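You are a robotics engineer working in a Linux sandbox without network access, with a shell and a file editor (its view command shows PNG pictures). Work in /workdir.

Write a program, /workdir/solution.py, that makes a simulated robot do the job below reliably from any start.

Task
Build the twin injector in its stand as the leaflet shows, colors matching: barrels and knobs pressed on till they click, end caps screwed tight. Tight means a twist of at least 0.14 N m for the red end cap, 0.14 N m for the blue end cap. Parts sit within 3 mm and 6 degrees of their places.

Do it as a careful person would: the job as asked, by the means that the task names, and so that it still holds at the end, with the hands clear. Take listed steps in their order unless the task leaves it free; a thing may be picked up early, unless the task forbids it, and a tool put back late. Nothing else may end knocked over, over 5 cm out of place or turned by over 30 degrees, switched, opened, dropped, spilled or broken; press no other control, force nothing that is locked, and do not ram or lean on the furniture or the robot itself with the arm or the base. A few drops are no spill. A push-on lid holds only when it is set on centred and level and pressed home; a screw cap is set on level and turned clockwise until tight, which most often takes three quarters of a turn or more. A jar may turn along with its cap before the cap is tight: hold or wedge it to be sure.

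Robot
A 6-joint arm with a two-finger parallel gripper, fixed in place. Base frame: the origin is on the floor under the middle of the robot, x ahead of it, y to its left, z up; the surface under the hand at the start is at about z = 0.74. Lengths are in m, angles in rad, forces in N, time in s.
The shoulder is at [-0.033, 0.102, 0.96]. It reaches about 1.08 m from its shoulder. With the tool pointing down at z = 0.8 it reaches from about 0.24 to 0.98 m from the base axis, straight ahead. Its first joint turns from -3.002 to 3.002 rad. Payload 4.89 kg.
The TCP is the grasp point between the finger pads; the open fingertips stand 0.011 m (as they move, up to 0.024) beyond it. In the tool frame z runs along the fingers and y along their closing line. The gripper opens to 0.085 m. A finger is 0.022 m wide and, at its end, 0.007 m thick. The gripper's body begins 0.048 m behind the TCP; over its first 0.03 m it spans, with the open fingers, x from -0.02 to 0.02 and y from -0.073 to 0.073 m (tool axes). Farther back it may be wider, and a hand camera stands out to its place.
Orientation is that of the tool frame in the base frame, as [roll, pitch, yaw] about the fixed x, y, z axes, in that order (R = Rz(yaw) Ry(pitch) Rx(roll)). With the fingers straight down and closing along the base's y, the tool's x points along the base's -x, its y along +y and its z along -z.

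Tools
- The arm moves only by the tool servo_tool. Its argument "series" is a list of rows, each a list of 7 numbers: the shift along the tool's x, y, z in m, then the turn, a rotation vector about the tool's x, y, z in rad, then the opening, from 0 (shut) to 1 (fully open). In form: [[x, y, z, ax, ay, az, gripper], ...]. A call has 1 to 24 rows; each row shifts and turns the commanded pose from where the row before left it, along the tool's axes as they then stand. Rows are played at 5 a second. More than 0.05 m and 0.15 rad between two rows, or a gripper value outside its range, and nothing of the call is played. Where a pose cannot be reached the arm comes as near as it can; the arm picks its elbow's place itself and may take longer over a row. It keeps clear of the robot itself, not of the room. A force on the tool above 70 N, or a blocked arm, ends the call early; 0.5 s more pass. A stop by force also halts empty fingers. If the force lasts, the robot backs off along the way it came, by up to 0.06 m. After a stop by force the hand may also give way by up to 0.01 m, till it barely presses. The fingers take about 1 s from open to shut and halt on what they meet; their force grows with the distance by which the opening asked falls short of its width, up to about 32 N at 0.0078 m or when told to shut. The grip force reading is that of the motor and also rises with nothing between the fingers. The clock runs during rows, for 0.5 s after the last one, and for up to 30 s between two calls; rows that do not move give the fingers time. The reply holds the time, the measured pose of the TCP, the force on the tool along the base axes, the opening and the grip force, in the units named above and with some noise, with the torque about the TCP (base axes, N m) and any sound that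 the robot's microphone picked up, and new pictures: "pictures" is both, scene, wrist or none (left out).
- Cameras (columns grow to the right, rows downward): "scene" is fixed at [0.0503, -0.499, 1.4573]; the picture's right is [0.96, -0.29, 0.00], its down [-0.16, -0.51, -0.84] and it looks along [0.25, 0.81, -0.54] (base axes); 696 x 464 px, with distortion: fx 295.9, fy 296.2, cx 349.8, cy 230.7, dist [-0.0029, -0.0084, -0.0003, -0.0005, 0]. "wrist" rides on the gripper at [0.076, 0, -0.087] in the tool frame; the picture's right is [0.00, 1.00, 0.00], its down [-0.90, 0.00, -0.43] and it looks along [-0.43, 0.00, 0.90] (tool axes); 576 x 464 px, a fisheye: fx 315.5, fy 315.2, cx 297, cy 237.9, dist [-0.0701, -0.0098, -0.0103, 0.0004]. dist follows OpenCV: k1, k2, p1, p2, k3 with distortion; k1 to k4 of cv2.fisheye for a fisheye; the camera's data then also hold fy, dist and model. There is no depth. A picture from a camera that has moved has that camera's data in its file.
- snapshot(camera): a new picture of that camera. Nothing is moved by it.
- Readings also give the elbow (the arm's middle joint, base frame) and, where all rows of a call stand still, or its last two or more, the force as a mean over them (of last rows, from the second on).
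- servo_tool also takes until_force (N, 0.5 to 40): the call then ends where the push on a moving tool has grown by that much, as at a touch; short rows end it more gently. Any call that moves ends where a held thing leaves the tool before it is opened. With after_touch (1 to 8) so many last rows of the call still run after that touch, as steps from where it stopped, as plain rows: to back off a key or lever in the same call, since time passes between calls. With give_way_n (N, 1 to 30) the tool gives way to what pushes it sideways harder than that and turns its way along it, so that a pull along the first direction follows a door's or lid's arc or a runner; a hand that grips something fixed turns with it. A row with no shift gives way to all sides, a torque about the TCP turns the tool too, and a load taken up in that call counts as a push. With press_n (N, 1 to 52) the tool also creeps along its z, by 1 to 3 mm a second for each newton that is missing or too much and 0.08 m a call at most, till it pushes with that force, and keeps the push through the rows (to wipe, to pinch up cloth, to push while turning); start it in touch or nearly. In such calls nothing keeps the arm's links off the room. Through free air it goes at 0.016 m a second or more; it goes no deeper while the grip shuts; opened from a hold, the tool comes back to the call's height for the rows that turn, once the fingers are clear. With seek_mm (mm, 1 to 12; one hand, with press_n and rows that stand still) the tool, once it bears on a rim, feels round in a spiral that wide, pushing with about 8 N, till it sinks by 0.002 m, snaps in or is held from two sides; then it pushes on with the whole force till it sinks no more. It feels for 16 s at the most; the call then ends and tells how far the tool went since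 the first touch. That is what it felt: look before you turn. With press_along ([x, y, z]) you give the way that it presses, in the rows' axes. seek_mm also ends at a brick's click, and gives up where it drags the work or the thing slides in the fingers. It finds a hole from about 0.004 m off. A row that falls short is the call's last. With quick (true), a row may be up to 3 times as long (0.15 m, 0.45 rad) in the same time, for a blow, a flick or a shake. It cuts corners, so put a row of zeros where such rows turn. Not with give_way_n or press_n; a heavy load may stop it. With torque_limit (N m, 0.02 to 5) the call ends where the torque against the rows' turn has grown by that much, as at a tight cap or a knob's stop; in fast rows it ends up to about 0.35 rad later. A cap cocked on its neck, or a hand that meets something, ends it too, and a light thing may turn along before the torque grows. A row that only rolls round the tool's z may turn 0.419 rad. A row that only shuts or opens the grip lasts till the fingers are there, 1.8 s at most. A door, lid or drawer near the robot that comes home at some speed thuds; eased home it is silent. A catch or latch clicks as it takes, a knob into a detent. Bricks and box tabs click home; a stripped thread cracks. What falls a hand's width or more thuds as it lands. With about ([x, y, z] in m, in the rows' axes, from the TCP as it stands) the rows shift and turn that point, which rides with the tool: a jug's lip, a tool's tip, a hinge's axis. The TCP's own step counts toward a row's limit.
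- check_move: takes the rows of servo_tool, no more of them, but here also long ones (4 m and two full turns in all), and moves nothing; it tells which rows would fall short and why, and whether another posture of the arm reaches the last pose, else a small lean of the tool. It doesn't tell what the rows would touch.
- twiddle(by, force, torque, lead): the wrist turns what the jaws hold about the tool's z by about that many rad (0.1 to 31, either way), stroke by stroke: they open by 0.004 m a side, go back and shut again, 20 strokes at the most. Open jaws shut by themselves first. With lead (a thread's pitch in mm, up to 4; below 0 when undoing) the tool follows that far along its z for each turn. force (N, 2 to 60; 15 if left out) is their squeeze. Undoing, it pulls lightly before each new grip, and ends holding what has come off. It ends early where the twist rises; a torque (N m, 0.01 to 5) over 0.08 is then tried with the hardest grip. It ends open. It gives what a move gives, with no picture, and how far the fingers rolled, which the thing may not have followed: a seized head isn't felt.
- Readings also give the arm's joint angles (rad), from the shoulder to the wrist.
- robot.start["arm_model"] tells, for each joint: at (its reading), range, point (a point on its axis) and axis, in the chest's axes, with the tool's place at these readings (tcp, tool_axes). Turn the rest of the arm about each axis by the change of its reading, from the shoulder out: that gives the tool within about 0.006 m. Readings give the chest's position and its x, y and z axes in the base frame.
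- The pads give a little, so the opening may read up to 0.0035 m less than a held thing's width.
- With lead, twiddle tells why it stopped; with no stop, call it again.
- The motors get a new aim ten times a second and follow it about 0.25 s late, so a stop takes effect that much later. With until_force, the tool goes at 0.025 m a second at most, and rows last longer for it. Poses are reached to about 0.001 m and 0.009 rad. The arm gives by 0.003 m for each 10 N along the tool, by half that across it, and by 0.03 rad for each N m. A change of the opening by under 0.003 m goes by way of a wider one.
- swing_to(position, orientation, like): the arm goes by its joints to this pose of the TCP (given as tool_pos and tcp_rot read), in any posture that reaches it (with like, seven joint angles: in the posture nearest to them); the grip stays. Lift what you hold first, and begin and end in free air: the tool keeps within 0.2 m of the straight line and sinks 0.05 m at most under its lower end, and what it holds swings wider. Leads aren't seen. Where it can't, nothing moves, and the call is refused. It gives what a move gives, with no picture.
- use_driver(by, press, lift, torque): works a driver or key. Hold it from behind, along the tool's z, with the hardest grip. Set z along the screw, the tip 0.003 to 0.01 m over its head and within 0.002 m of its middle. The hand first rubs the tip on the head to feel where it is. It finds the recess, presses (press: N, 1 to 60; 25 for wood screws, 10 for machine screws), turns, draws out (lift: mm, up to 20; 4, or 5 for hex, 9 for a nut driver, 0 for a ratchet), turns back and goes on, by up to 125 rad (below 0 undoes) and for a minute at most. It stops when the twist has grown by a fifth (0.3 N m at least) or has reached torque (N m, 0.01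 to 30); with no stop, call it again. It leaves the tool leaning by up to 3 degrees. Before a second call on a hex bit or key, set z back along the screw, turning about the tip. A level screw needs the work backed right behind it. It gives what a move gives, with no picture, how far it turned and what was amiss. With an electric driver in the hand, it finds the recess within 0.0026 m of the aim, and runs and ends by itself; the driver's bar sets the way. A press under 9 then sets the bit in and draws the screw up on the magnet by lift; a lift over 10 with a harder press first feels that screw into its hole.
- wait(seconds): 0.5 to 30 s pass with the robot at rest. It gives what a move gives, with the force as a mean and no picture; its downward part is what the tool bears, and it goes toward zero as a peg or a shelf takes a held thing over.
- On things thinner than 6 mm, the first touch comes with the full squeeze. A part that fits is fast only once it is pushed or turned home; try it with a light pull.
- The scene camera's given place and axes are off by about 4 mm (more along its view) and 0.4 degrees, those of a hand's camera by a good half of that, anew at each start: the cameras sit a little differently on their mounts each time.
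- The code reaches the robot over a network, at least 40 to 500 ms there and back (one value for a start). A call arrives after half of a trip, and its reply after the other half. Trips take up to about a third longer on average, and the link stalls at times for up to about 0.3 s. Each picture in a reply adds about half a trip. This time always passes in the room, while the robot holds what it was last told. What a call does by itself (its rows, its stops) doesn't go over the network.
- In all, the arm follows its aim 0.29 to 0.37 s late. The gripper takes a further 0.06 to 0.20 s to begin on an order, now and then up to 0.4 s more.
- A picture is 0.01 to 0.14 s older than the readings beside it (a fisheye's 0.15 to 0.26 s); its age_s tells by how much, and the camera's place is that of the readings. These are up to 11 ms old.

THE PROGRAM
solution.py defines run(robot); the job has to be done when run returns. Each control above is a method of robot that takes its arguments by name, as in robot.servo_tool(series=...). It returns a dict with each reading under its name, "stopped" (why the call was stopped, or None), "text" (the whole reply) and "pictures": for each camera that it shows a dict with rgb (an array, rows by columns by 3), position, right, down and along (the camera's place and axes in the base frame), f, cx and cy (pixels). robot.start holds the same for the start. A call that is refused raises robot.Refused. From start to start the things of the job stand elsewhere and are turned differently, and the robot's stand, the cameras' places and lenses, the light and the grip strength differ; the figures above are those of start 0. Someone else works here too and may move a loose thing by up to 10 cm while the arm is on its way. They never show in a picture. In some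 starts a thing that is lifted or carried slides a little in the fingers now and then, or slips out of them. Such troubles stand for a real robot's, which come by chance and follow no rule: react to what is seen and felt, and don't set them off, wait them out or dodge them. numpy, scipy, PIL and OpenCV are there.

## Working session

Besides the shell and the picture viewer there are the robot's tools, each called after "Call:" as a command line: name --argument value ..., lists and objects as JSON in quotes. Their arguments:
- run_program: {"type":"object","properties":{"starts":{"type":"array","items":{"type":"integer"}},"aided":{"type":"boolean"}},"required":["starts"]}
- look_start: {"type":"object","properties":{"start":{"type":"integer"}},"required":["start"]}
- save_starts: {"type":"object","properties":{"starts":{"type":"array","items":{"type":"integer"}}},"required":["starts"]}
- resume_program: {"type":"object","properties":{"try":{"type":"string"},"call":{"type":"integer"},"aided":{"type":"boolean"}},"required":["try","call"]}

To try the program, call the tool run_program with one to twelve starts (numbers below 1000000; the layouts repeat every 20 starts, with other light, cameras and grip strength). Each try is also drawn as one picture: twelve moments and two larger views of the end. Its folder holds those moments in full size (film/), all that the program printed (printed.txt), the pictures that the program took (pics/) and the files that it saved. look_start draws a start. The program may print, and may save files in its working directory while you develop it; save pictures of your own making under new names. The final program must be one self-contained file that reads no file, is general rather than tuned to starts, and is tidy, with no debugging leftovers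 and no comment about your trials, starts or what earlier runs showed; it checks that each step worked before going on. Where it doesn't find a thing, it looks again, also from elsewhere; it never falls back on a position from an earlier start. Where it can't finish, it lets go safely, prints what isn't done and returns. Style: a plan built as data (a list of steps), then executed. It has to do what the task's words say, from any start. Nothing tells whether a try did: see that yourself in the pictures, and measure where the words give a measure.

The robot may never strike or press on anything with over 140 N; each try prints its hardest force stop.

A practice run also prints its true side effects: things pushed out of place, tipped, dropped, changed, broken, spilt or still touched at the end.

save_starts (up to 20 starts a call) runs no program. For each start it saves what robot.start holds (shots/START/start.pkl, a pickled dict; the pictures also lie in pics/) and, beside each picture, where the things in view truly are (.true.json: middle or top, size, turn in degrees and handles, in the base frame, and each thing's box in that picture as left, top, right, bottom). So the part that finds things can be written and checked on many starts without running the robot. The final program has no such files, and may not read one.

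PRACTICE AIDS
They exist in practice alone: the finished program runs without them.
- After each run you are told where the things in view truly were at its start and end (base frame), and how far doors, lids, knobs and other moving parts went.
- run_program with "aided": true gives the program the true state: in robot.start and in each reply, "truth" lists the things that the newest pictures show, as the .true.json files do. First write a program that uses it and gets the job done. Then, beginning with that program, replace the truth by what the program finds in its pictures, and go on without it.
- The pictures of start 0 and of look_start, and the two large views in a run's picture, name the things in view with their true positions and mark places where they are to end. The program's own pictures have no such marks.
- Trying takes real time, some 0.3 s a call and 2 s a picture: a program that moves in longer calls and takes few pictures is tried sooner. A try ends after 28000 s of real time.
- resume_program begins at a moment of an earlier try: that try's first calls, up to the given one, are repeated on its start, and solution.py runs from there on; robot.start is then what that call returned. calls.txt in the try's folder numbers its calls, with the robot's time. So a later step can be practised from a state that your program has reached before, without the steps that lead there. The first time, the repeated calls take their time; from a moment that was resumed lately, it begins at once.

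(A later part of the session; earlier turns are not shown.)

View /workdir/v/b.png

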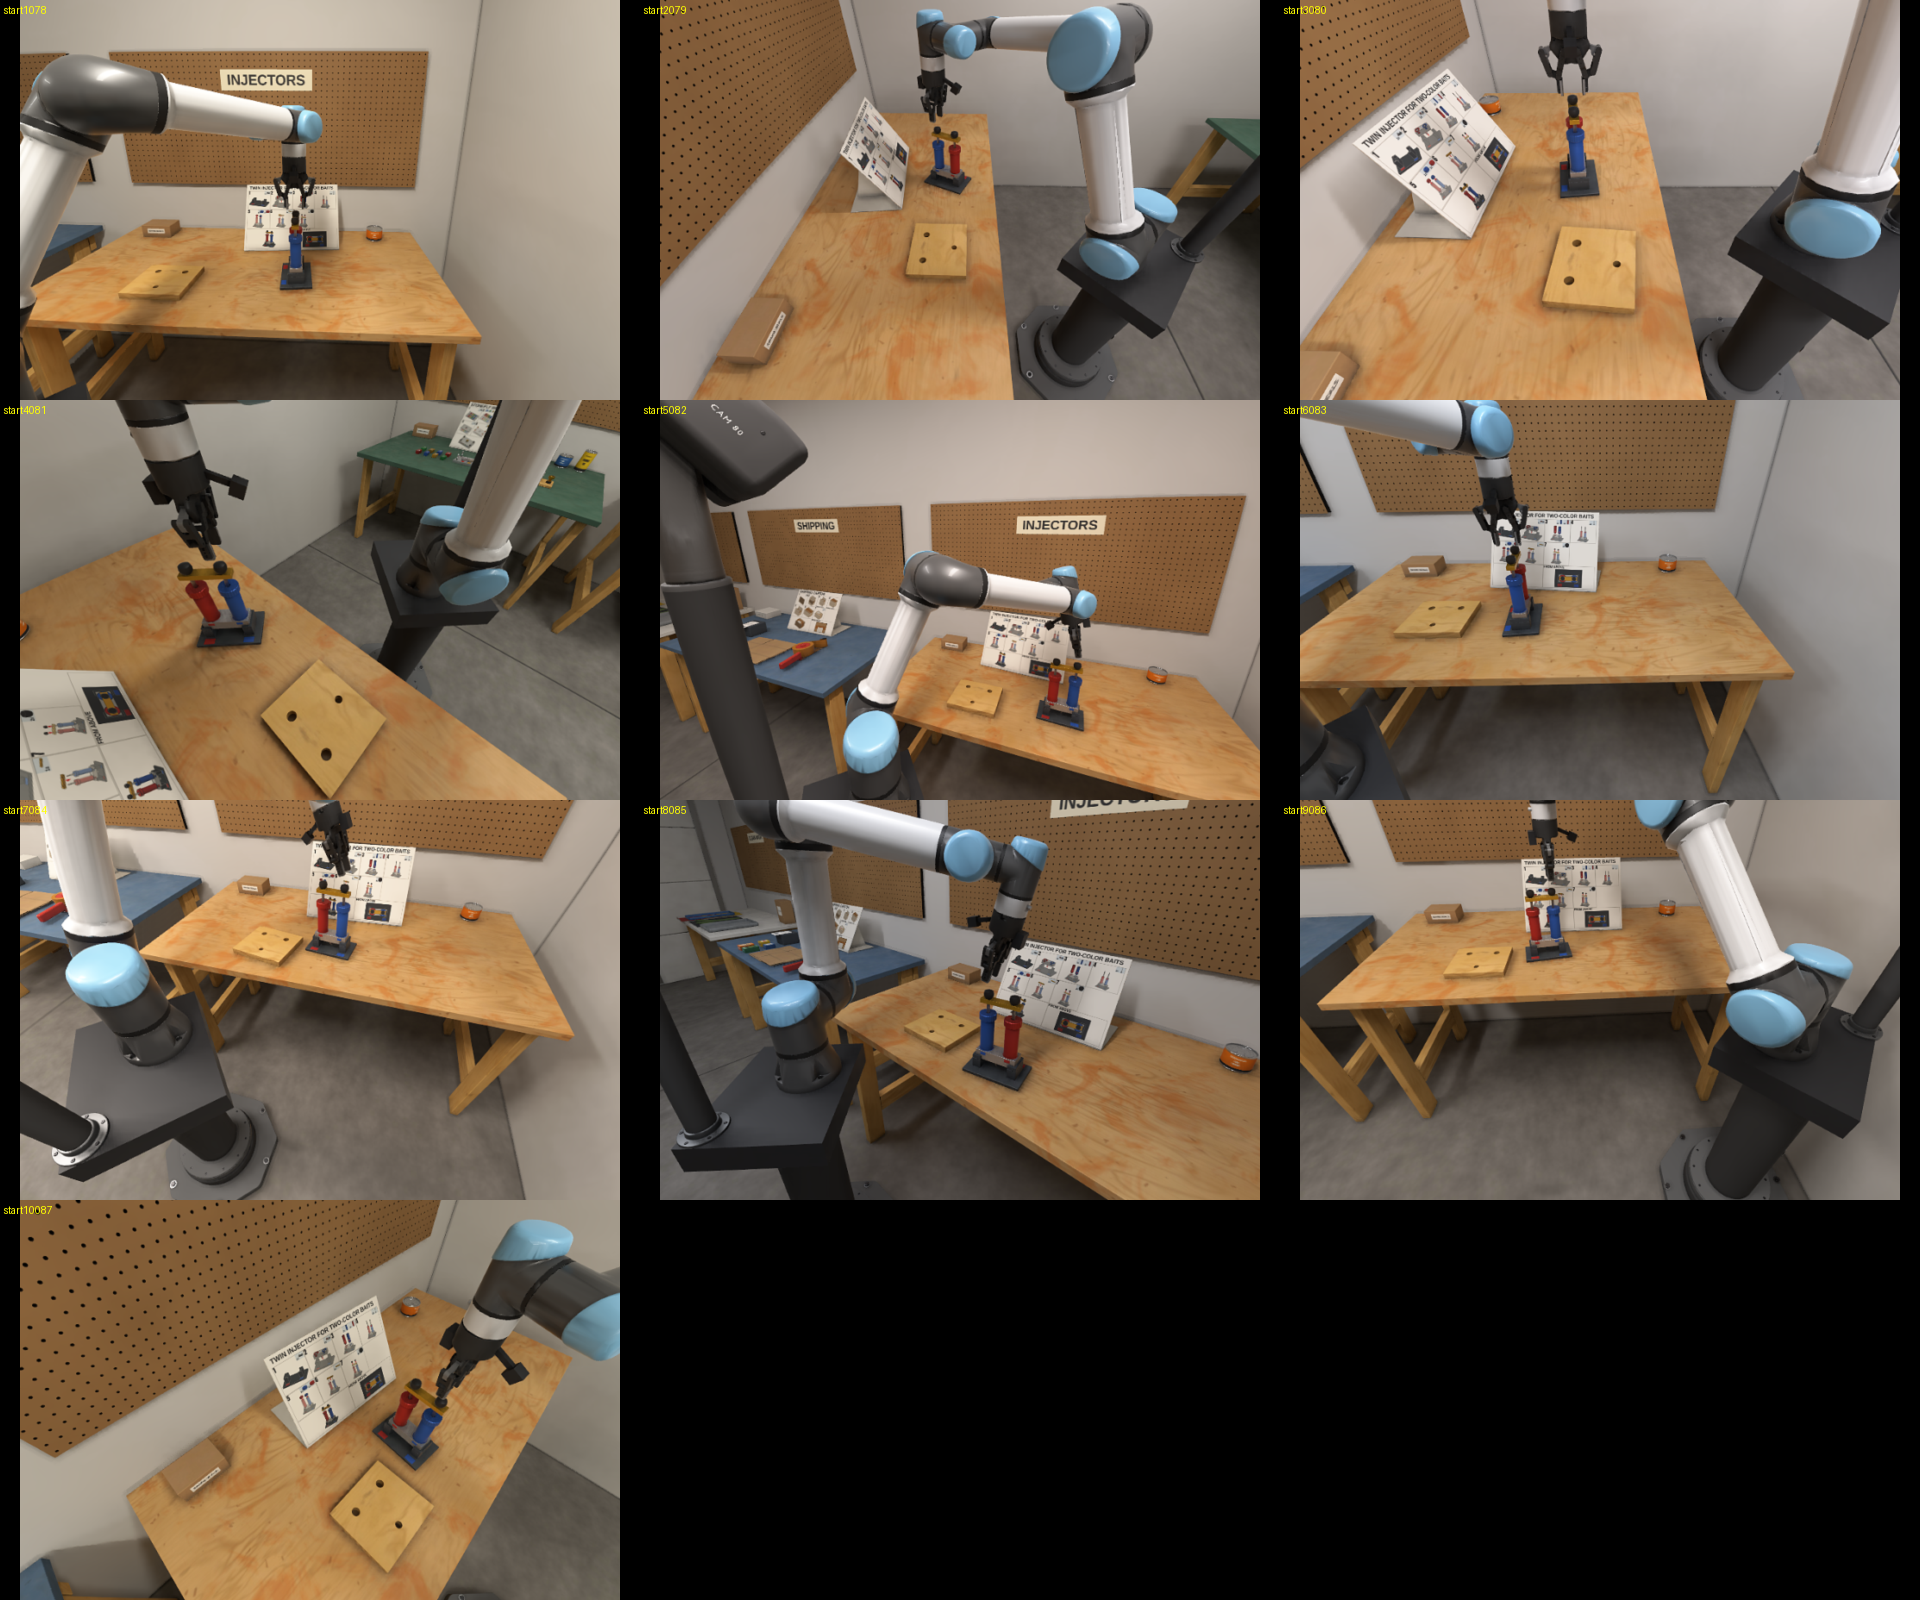

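Call:
run_program --starts '[11088,12089,13090,14091,15092,16093,17094,18095,19096,20097]'

```text
start 11088: the program ran to its end; ended at 816 s after 329 calls; force stops 0; side effects: none; picture: runs/031_start11088/film.png
truly, at the start (base frame, m): injector stand middle [0.593, 0.106, 0.766], turned -131.0 degrees; blending block middle [0.506, 0.457, 0.764], turned -125.0 degrees; plunger middle [0.848, -0.266, 0.817], turned 77.0 degrees; plunger middle [0.818, -0.032, 0.817], turned -178.0 degrees; gold yoke middle [0.822, 0.107, 0.746], turned 106.0 degrees; red barrel middle [0.652, 0.362, 0.799], turned 73.0 degrees; red end cap middle [0.958, 0.0, 0.749], turned -73.0 degrees; push-on knob middle [0.759, -0.192, 0.752], turned 5.0 degrees; blue barrel middle [0.416, 0.109, 0.799], turned -129.0 degrees; blue end cap middle [0.787, -0.105, 0.749], turned -9.0 degrees; push-on knob middle [0.664, -0.059, 0.752], turned -54.0 degrees; barrel board middle [0.467, 0.283, 0.751], turned -45.0 degrees; leaflet middle [0.956, 0.251, 0.873], turned -51.0 degrees
truly, at the end (base frame, m): injector stand middle [0.593, 0.106, 0.766], turned -131.0 degrees; blending block middle [0.593, 0.107, 0.784], turned -131.0 degrees; gold yoke middle [0.594, 0.108, 0.955], turned -131.0 degrees; red barrel middle [0.617, 0.134, 0.854], turned 21.0 degrees; red end cap middle [0.617, 0.134, 0.91], turned -95.0 degrees; push-on knob middle [0.57, 0.08, 0.973], turned 85.0 degrees; blue barrel middle [0.57, 0.079, 0.854], turned -60.0 degrees; blue end cap middle [0.57, 0.08, 0.91], turned -29.0 degrees; push-on knob middle [0.618, 0.135, 0.973], turned 15.0 degrees; barrel board middle [0.467, 0.283, 0.751], turned -45.0 degrees
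The injector is built.

start 12089: the program ran to its end; ended at 798 s after 336 calls; force stops 0; side effects: none; picture: runs/031_start12089/film.png
truly, at the start (base frame, m): injector stand middle [0.743, 0.075, 0.766], turned 110.0 degrees; blending block middle [0.671, 0.324, 0.764], turned -45.0 degrees; plunger middle [0.605, -0.074, 0.817], turned 162.0 degrees; plunger middle [0.772, -0.21, 0.817], turned -61.0 degrees; gold yoke middle [0.728, -0.108, 0.746], turned -32.0 degrees; red barrel middle [0.574, 0.133, 0.799], turned 29.0 degrees; red end cap middle [0.902, -0.002, 0.749], turned -66.0 degrees; push-on knob middle [0.942, -0.16, 0.752], turned 117.0 degrees; blue barrel middle [0.472, 0.09, 0.799], turned 175.0 degrees; blue end cap middle [0.842, -0.312, 0.749], turned -77.0 degrees; push-on knob middle [0.881, -0.086, 0.752], turned 152.0 degrees
truly, at the end (base frame, m): injector stand middle [0.743, 0.075, 0.766], turned 110.0 degrees; blending block middle [0.743, 0.075, 0.784], turned 109.0 degrees; plunger middle [0.732, 0.109, 0.892], turned -62.0 degrees; gold yoke middle [0.744, 0.075, 0.955], turned -70.0 degrees; red barrel middle [0.755, 0.041, 0.854], turned -13.0 degrees; red end cap middle [0.755, 0.041, 0.91], turned -98.0 degrees; push-on knob middle [0.755, 0.041, 0.973], turned 66.0 degrees; blue barrel middle [0.731, 0.109, 0.854], turned 113.0 degrees; blue end cap middle [0.731, 0.109, 0.91], turned -89.0 degrees; push-on knob middle [0.732, 0.108, 0.973], turned 101.0 degrees; leaflet middle [0.959, 0.3, 0.873], turned -43.0 degrees; barrel board middle [0.467, 0.283, 0.751], turned -45.0 degrees
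yoke: the fingers did not get round the yoke
The injector is built.

start 13090: the program ran to its end; ended at 1026 s after 378 calls; force stops 0; side effects: none; picture: runs/031_start13090/film.png
truly, at the start (base frame, m): injector stand middle [0.621, 0.195, 0.766], turned -142.0 degrees; blending block middle [0.696, 0.347, 0.764], turned -75.0 degrees; plunger middle [0.763, 0.278, 0.817], turned -147.0 degrees; plunger middle [0.724, 0.043, 0.817], turned -166.0 degrees; gold yoke middle [0.954, -0.172, 0.746], turned 152.0 degrees; red barrel middle [0.496, 0.131, 0.799], turned -178.0 degrees; red end cap middle [0.858, -0.039, 0.749], turned -11.0 degrees; push-on knob middle [0.819, -0.089, 0.752], turned 45.0 degrees; blue barrel middle [0.353, 0.291, 0.799], turned -136.0 degrees; blue end cap middle [0.988, -0.087, 0.749], turned -163.0 degrees; push-on knob middle [0.716, -0.033, 0.752], turned -87.0 degrees
truly, at the end (base frame, m): injector stand middle [0.621, 0.195, 0.766], turned -142.0 degrees; blending block middle [0.621, 0.195, 0.784], turned -142.0 degrees; plunger middle [0.65, 0.218, 0.891], turned -171.0 degrees; plunger middle [0.593, 0.173, 0.891], turned 178.0 degrees; gold yoke middle [0.622, 0.196, 0.955], turned -142.0 degrees; red barrel middle [0.65, 0.217, 0.853], turned 169.0 degrees; red end cap middle [0.65, 0.217, 0.91], turned 9.0 degrees; push-on knob middle [0.65, 0.218, 0.973], turned 104.0 degrees; blue barrel middle [0.593, 0.173, 0.853], turned 175.0 degrees; blue end cap middle [0.593, 0.173, 0.91], turned -175.0 degrees; push-on knob middle [0.593, 0.173, 0.973], turned 3.0 degrees; barrel board middle [0.467, 0.354, 0.751], turned -45.0 degrees
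red cap: the red cap is not as it was seen
blue cap: the part has left the fingers
knob on the blue side: the part has left the fingers
The injector is built.

start 14091: the program ran to its end; ended at 893 s after 365 calls; force stops 0; side effects: none; picture: runs/031_start14091/film.png
truly, at the start (base frame, m): injector stand middle [0.649, 0.225, 0.766], turned -55.0 degrees; blending block middle [0.44, 0.102, 0.764], turned 156.0 degrees; plunger middle [0.613, -0.147, 0.817], turned -67.0 degrees; plunger middle [0.842, -0.199, 0.817], turned -123.0 degrees; gold yoke middle [0.716, -0.028, 0.746], turned -167.0 degrees; red barrel middle [0.514, 0.359, 0.799], turned 30.0 degrees; red end cap middle [0.607, -0.018, 0.749], turned -130.0 degrees; push-on knob middle [0.63, 0.06, 0.752], turned -67.0 degrees; blue barrel middle [0.483, 0.196, 0.799], turned 130.0 degrees; blue end cap middle [0.848, -0.031, 0.749], turned 44.0 degrees; push-on knob middle [0.745, 0.13, 0.752], turned -135.0 degrees; barrel board middle [0.361, 0.318, 0.751], turned -45.0 degrees; leaflet middle [0.74, 0.406, 0.873], turned -46.0 degrees
truly, at the end (base frame, m): injector stand middle [0.649, 0.225, 0.766], turned -55.0 degrees; blending block middle [0.649, 0.226, 0.784], turned -55.0 degrees; plunger middle [0.671, 0.197, 0.892], turned -129.0 degrees; gold yoke middle [0.65, 0.226, 0.955], turned 126.0 degrees; red barrel middle [0.629, 0.255, 0.854], turned -11.0 degrees; red end cap middle [0.629, 0.255, 0.91], turned -133.0 degrees; push-on knob middle [0.629, 0.255, 0.973], turned -111.0 degrees; blue barrel middle [0.67, 0.196, 0.854], turned 66.0 degrees; blue end cap middle [0.67, 0.197, 0.91], turned 30.0 degrees; push-on knob middle [0.671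, 0.197, 0.973], turned 170.0 degrees; leaflet middle [0.74, 0.406, 0.873], turned -46.0 degrees; barrel board middle [0.361, 0.318, 0.751], turned -45.0 degrees
plunger on the blue side: the part has left the fingers
The injector is built.

start 15092: the program ran to its end; ended at 739 s after 353 calls; force stops 0; side effects: none; picture: runs/031_start15092/film.png
truly, at the start (base frame, m): injector stand middle [0.772, 0.248, 0.766], turned 11.0 degrees; blending block middle [0.598, 0.571, 0.765], turned 93.0 degrees; plunger middle [0.959, 0.062, 0.817], turned -6.0 degrees; plunger middle [0.828, 0.062, 0.817], turned -86.0 degrees; gold yoke middle [0.902, 0.164, 0.746], turned 36.0 degrees; red barrel middle [0.585, 0.124, 0.799], turned -41.0 degrees; red end cap middle [0.679, 0.075, 0.749], turned -48.0 degrees; push-on knob middle [0.987, 0.15, 0.752], turned 76.0 degrees; blue barrel middle [0.42, 0.28, 0.799], turned 19.0 degrees; blue end cap middle [0.914, -0.002, 0.749], turned 151.0 degrees; push-on knob middle [0.986, -0.061, 0.752], turned -102.0 degrees; barrel board middle [0.597, 0.43, 0.751], turned -14.0 degrees
truly, at the end (base frame, m): injector stand middle [0.772, 0.248, 0.766], turned 11.0 degrees; blending block middle [0.772, 0.248, 0.784], turned 11.0 degrees; plunger middle [0.808, 0.254, 0.892], turned -22.0 degrees; plunger middle [0.737, 0.241, 0.892], turned -96.0 degrees; gold yoke middle [0.773, 0.247, 0.955], turned 10.0 degrees; red barrel middle [0.737, 0.241, 0.854], turned -60.0 degrees; red end cap middle [0.737, 0.241, 0.91], turned -57.0 degrees; push-on knob middle [0.808, 0.254, 0.973], turned 77.0 degrees; blue barrel middle [0.808, 0.255, 0.854], turned -16.0 degrees; blue end cap middle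 [0.808, 0.255, 0.91], turned 147.0 degrees; push-on knob middle [0.737, 0.241, 0.973], turned -81.0 degrees; leaflet middle [0.932, 0.482, 0.873], turned -45.0 degrees; barrel board middle [0.597, 0.43, 0.751], turned -14.0 degrees
The injector is built.

start 16093: the program ran to its end; ended at 807 s after 316 calls; force stops 0; side effects: none; picture: runs/031_start16093/film.png
truly, at the start (base frame, m): injector stand middle [0.67, -0.245, 0.766], turned -120.0 degrees; blending block middle [0.429, -0.105, 0.764], turned -177.0 degrees; plunger middle [0.522, -0.271, 0.817], turned -42.0 degrees; plunger middle [0.683, -0.399, 0.817], turned 138.0 degrees; gold yoke middle [0.62, -0.586, 0.746], turned 90.0 degrees; red barrel middle [0.626, 0.147, 0.799], turned 62.0 degrees; red end cap middle [0.452, -0.209, 0.749], turned -167.0 degrees; push-on knob middle [0.547, -0.345, 0.752], turned 82.0 degrees; blue barrel middle [0.383, 0.073, 0.799], turned 151.0 degrees; blue end cap middle [0.523, -0.463, 0.749], turned -11.0 degrees; push-on knob middle [0.593, -0.713, 0.752], turned -6.0 degrees; barrel board middle [0.53, 0.02, 0.751], turned -90.0 degrees; leaflet middle [0.9, -0.261, 0.873], turned -92.0 degrees
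truly, at the end (base frame, m): injector stand middle [0.67, -0.245, 0.766], turned -120.0 degrees; blending block middle [0.67, -0.245, 0.784], turned -120.0 degrees; plunger middle [0.652, -0.277, 0.891], turned -69.0 degrees; plunger middle [0.688, -0.214, 0.891], turned 118.0 degrees; gold yoke middle [0.671, -0.245, 0.955], turned 60.0 degrees; red barrel middle [0.688, -0.214, 0.853], turned 2.0 degrees; red end cap middle [0.688, -0.214, 0.91], turned 153.0 degrees; push-on knob middle [0.688, -0.214, 0.973], turned 12.0 degrees; blue barrel middle [0.652, -0.277, 0.853], turned 54.0 degrees; blue end cap middle [0.652, -0.277, 0.91], turned -37.0 degrees; push-on knob middle [0.652, -0.277, 0.973], turned -66.0 degrees; leaflet middle [0.9, -0.261, 0.873], turned -92.0 degrees; barrel board middle [0.53, 0.02, 0.751], turned -90.0 degrees
knob on the blue side: the knob is not as it was seen
The injector is built.

start 17094: the program ran to its end; ended at 751 s after 330 calls; force stops 0; side effects: none; picture: runs/031_start17094/film.png
truly, at the start (base frame, m): injector stand middle [0.607, 0.198, 0.766], turned 31.0 degrees; blending block middle [0.212, 0.293, 0.765], turned 45.0 degrees; plunger middle [0.72, -0.17, 0.817], turned -42.0 degrees; plunger middle [0.868, 0.14, 0.817], turned -43.0 degrees; gold yoke middle [0.543, -0.035, 0.746], turned -171.0 degrees; red barrel middle [0.426, 0.163, 0.799], turned -10.0 degrees; red end cap middle [0.612, -0.11, 0.749], turned -1.0 degrees; push-on knob middle [0.666, -0.189, 0.752], turned -64.0 degrees; blue barrel middle [0.524, 0.387, 0.799], turned 64.0 degrees; blue end cap middle [0.503, 0.085, 0.749], turned 139.0 degrees; push-on knob middle [0.719, 0.105, 0.752], turned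 140.0 degrees
truly, at the end (base frame, m): injector stand middle [0.607, 0.198, 0.766], turned 31.0 degrees; blending block middle [0.607, 0.198, 0.784], turned 31.0 degrees; plunger middle [0.638, 0.217, 0.891], turned -29.0 degrees; plunger middle [0.576, 0.178, 0.892], turned -66.0 degrees; gold yoke middle [0.608, 0.197, 0.955], turned -148.0 degrees; red barrel middle [0.577, 0.179, 0.854], turned -32.0 degrees; red end cap middle [0.577, 0.179, 0.91], turned 6.0 degrees; push-on knob middle [0.576, 0.178, 0.973], turned -2.0 degrees; blue barrel middle [0.638, 0.216, 0.853], turned 17.0 degrees; blue end cap middle [0.638, 0.216, 0.91], turned 134.0 degrees; push-on knob middle [0.638, 0.217, 0.973], turned 171.0 degrees; leaflet middle [0.742, 0.398, 0.873], turned -43.0 degrees; barrel board middle [0.345, 0.337, 0.751], turned -32.0 degrees
The injector is built.

start 18095: the program ran to its end; ended at 854 s after 339 calls; force stops 0; side effects: none; picture: runs/031_start18095/film.png
truly, at the start (base frame, m): injector stand middle [0.612, 0.11, 0.766], turned -170.0 degrees; blending block middle [0.736, 0.269, 0.764], turned 141.0 degrees; plunger middle [0.774, 0.048, 0.817], turned -99.0 degrees; plunger middle [0.829, 0.218, 0.817], turned -78.0 degrees; gold yoke middle [0.87, -0.068, 0.746], turned -51.0 degrees; red barrel middle [0.603, 0.411, 0.799], turned -60.0 degrees; red end cap middle [0.996, -0.113, 0.749], turned -5.0 degrees; push-on knob middle [0.729, -0.09, 0.752], turned -72.0 degrees; blue barrel middle [0.484, 0.487, 0.759], turned 134.0 degrees; blue end cap middle [0.969, 0.186, 0.749], turned -125.0 degrees; push-on knob middle [0.646, -0.05, 0.752], turned 64.0 degrees; barrel board middle [0.393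, 0.325, 0.751], turned -45.0 degrees
truly, at the end (base frame, m): injector stand middle [0.612, 0.11, 0.766], turned -170.0 degrees; blending block middle [0.612, 0.11, 0.784], turned -170.0 degrees; plunger middle [0.648, 0.116, 0.891], turned -110.0 degrees; plunger middle [0.577, 0.103, 0.892], turned -118.0 degrees; gold yoke middle [0.612, 0.11, 0.955], turned 10.0 degrees; red barrel middle [0.648, 0.116, 0.853], turned -112.0 degrees; red end cap middle [0.648, 0.116, 0.91], turned -6.0 degrees; push-on knob middle [0.648, 0.116, 0.973], turned -42.0 degrees; blue barrel middle [0.577, 0.103, 0.853], turned 133.0 degrees; blue end cap middle [0.577, 0.103, 0.91], turned -156.0 degrees; push-on knob middle [0.577, 0.103, 0.973], turned 94.0 degrees; barrel board middle [0.393, 0.325, 0.751], turned -45.0 degrees
The injector is built.

start 19096: the program ran to its end; ended at 1027 s after 368 calls; force stops 0; side effects: none; picture: runs/031_start19096/film.png
truly, at the start (base frame, m): injector stand middle [0.713, 0.327, 0.766], turned 131.0 degrees; blending block middle [0.481, 0.652, 0.765], turned -176.0 degrees; plunger middle [0.667, 0.169, 0.817], turned -29.0 degrees; plunger middle [0.803, -0.061, 0.817], turned 27.0 degrees; gold yoke middle [0.619, 0.052, 0.746], turned 77.0 degrees; red barrel middle [0.531, 0.322, 0.799], turned -115.0 degrees; red end cap middle [0.576, 0.234, 0.749], turned -63.0 degrees; push-on knob middle [0.762, -0.029, 0.752], turned -132.0 degrees; blue barrel middle [0.362, 0.33, 0.799], turned -111.0 degrees; blue end cap middle [0.835, 0.128, 0.749], turned 127.0 degrees; push-on knob middle [0.75, 0.104, 0.752], turned -73.0 degrees
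truly, at the end (base frame, m): injector stand middle [0.713, 0.327, 0.766], turned 131.0 degrees; blending block middle [0.713, 0.328, 0.784], turned 131.0 degrees; plunger middle [0.689, 0.355, 0.892], turned 29.0 degrees; gold yoke middle [0.712, 0.328, 0.955], turned -48.0 degrees; red barrel middle [0.737, 0.3, 0.853], turned -148.0 degrees; red end cap middle [0.736, 0.3, 0.91], turned -91.0 degrees; push-on knob middle [0.688, 0.355, 0.973], turned 60.0 degrees; blue barrel middle [0.689, 0.355, 0.854], turned 171.0 degrees; blue end cap middle [0.689, 0.355, 0.91], turned 110.0 degrees; push-on knob middle [0.737, 0.301, 0.973], turned -123.0 degrees; leaflet middle [0.852, 0.525, 0.873], turned -42.0 degrees
knob on the red side: the part has left the fingers
knob on the blue side: the part has left the fingers
The injector is built.

start 20097: the program ran to its end; ended at 882 s after 354 calls; force stops 0; side effects: none; picture: runs/031_start20097/film.png
truly, at the start (base frame, m): injector stand middle [0.621, -0.052, 0.766], turned 134.0 degrees; blending block middle [0.531, 0.367, 0.764], turned -171.0 degrees; plunger middle [0.677, -0.182, 0.817], turned -41.0 degrees; plunger middle [0.769, 0.065, 0.817], turned 76.0 degrees; gold yoke middle [0.49, 0.081, 0.746], turned -145.0 degrees; red barrel middle [0.638, 0.277, 0.799], turned 178.0 degrees; red end cap middle [0.741, -0.008, 0.749], turned -15.0 degrees; push-on knob middle [0.748, -0.179, 0.752], turned -109.0 degrees; blue barrel middle [0.452, 0.182, 0.799], turned 21.0 degrees; blue end cap middle [0.777, -0.073, 0.749], turned -136.0 degrees; push-on knob middle [0.809, 0.134, 0.752], turned 62.0 degrees
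truly, at the end (base frame, m): injector stand middle [0.621, -0.052, 0.766], turned 134.0 degrees; blending block middle [0.622, -0.052, 0.784], turned 134.0 degrees; plunger middle [0.597, -0.026, 0.891], turned -67.0 degrees; gold yoke middle [0.622, -0.051, 0.955], turned 135.0 degrees; red barrel middle [0.647, -0.077, 0.854], turned 128.0 degrees; red end cap middle [0.647, -0.077, 0.91], turned -45.0 degrees; push-on knob middle [0.597, -0.026, 0.973], turned -124.0 degrees; blue barrel middle [0.597, -0.026, 0.853], turned -33.0 degrees; blue end cap middle [0.597, -0.026, 0.91], turned -149.0 degrees; push-on knob middle [0.648, -0.077, 0.973], turned 18.0 degrees
plunger on the red side: the plunger is no longer held as it was taken
The injector is built.
```

```bash
cd /workdir && cmp solution.py runs/031_start20097/solution.py && cmp solution.py runs/030_start1078/solution.py && echo same; cat runs/03[01]_start*/printed.txt | sed 's/^[^:]*: //' | sort | uniq -c; grep -l "left the fingers" runs/03[01]_start*/printed.txt | wc -l; rm -f v/*.png; python3 - <<'EOF'
from PIL import Image, ImageDraw
import glob
O=Image.new('RGB',(3*640,4*400))
for i,d in enumerate(sorted(glob.glob('runs/031_start*'),key=lambda d:int(d.split('start')[1]))):
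    c=Image.open(sorted(glob.glob(d+'/film/*'))[-1]).convert('RGB')
    ImageDraw.Draw(c).text((4,4),d.split('_')[1],fill='yellow'); O.paste(c,(i%3*640,i//3*400))
O.save('v/c.png')
EOF
```

```text
same
     20 The injector is built.
      1 something near the yoke is not as it was seen
      1 the fingers did not get round the yoke
      1 the knob is not as it was seen
     10 the part has left the fingers
      1 the plunger is no longer held as it was taken
      1 the red cap is not as it was seen
      1 the yoke is not as it was seen
7
```

View /workdir/v/c.png

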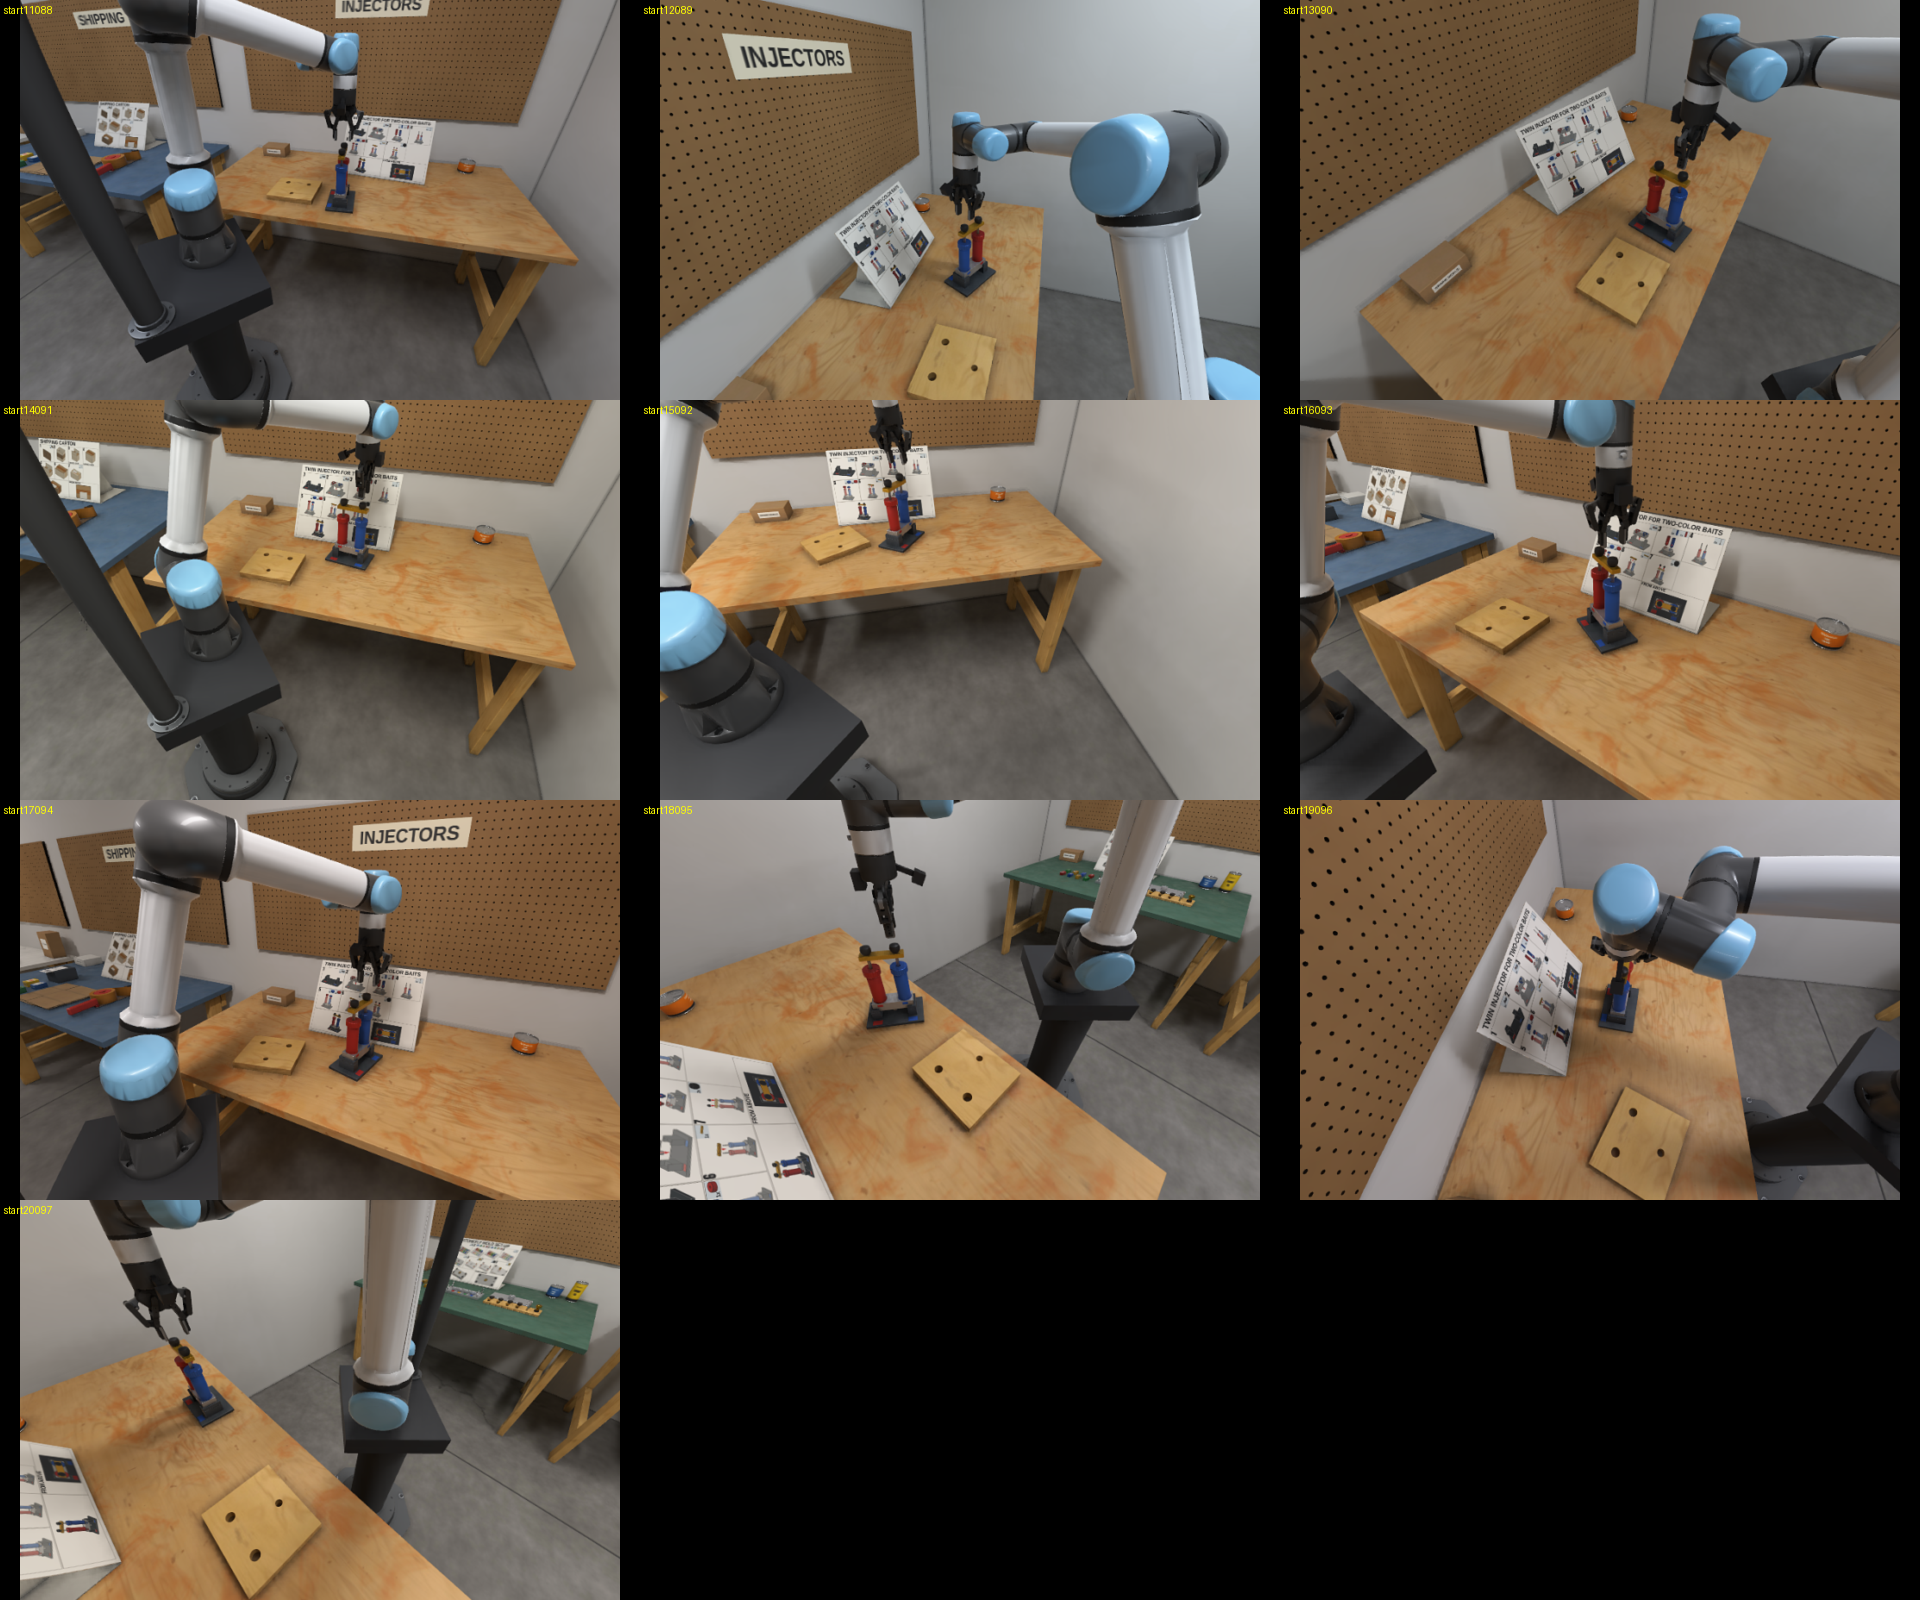

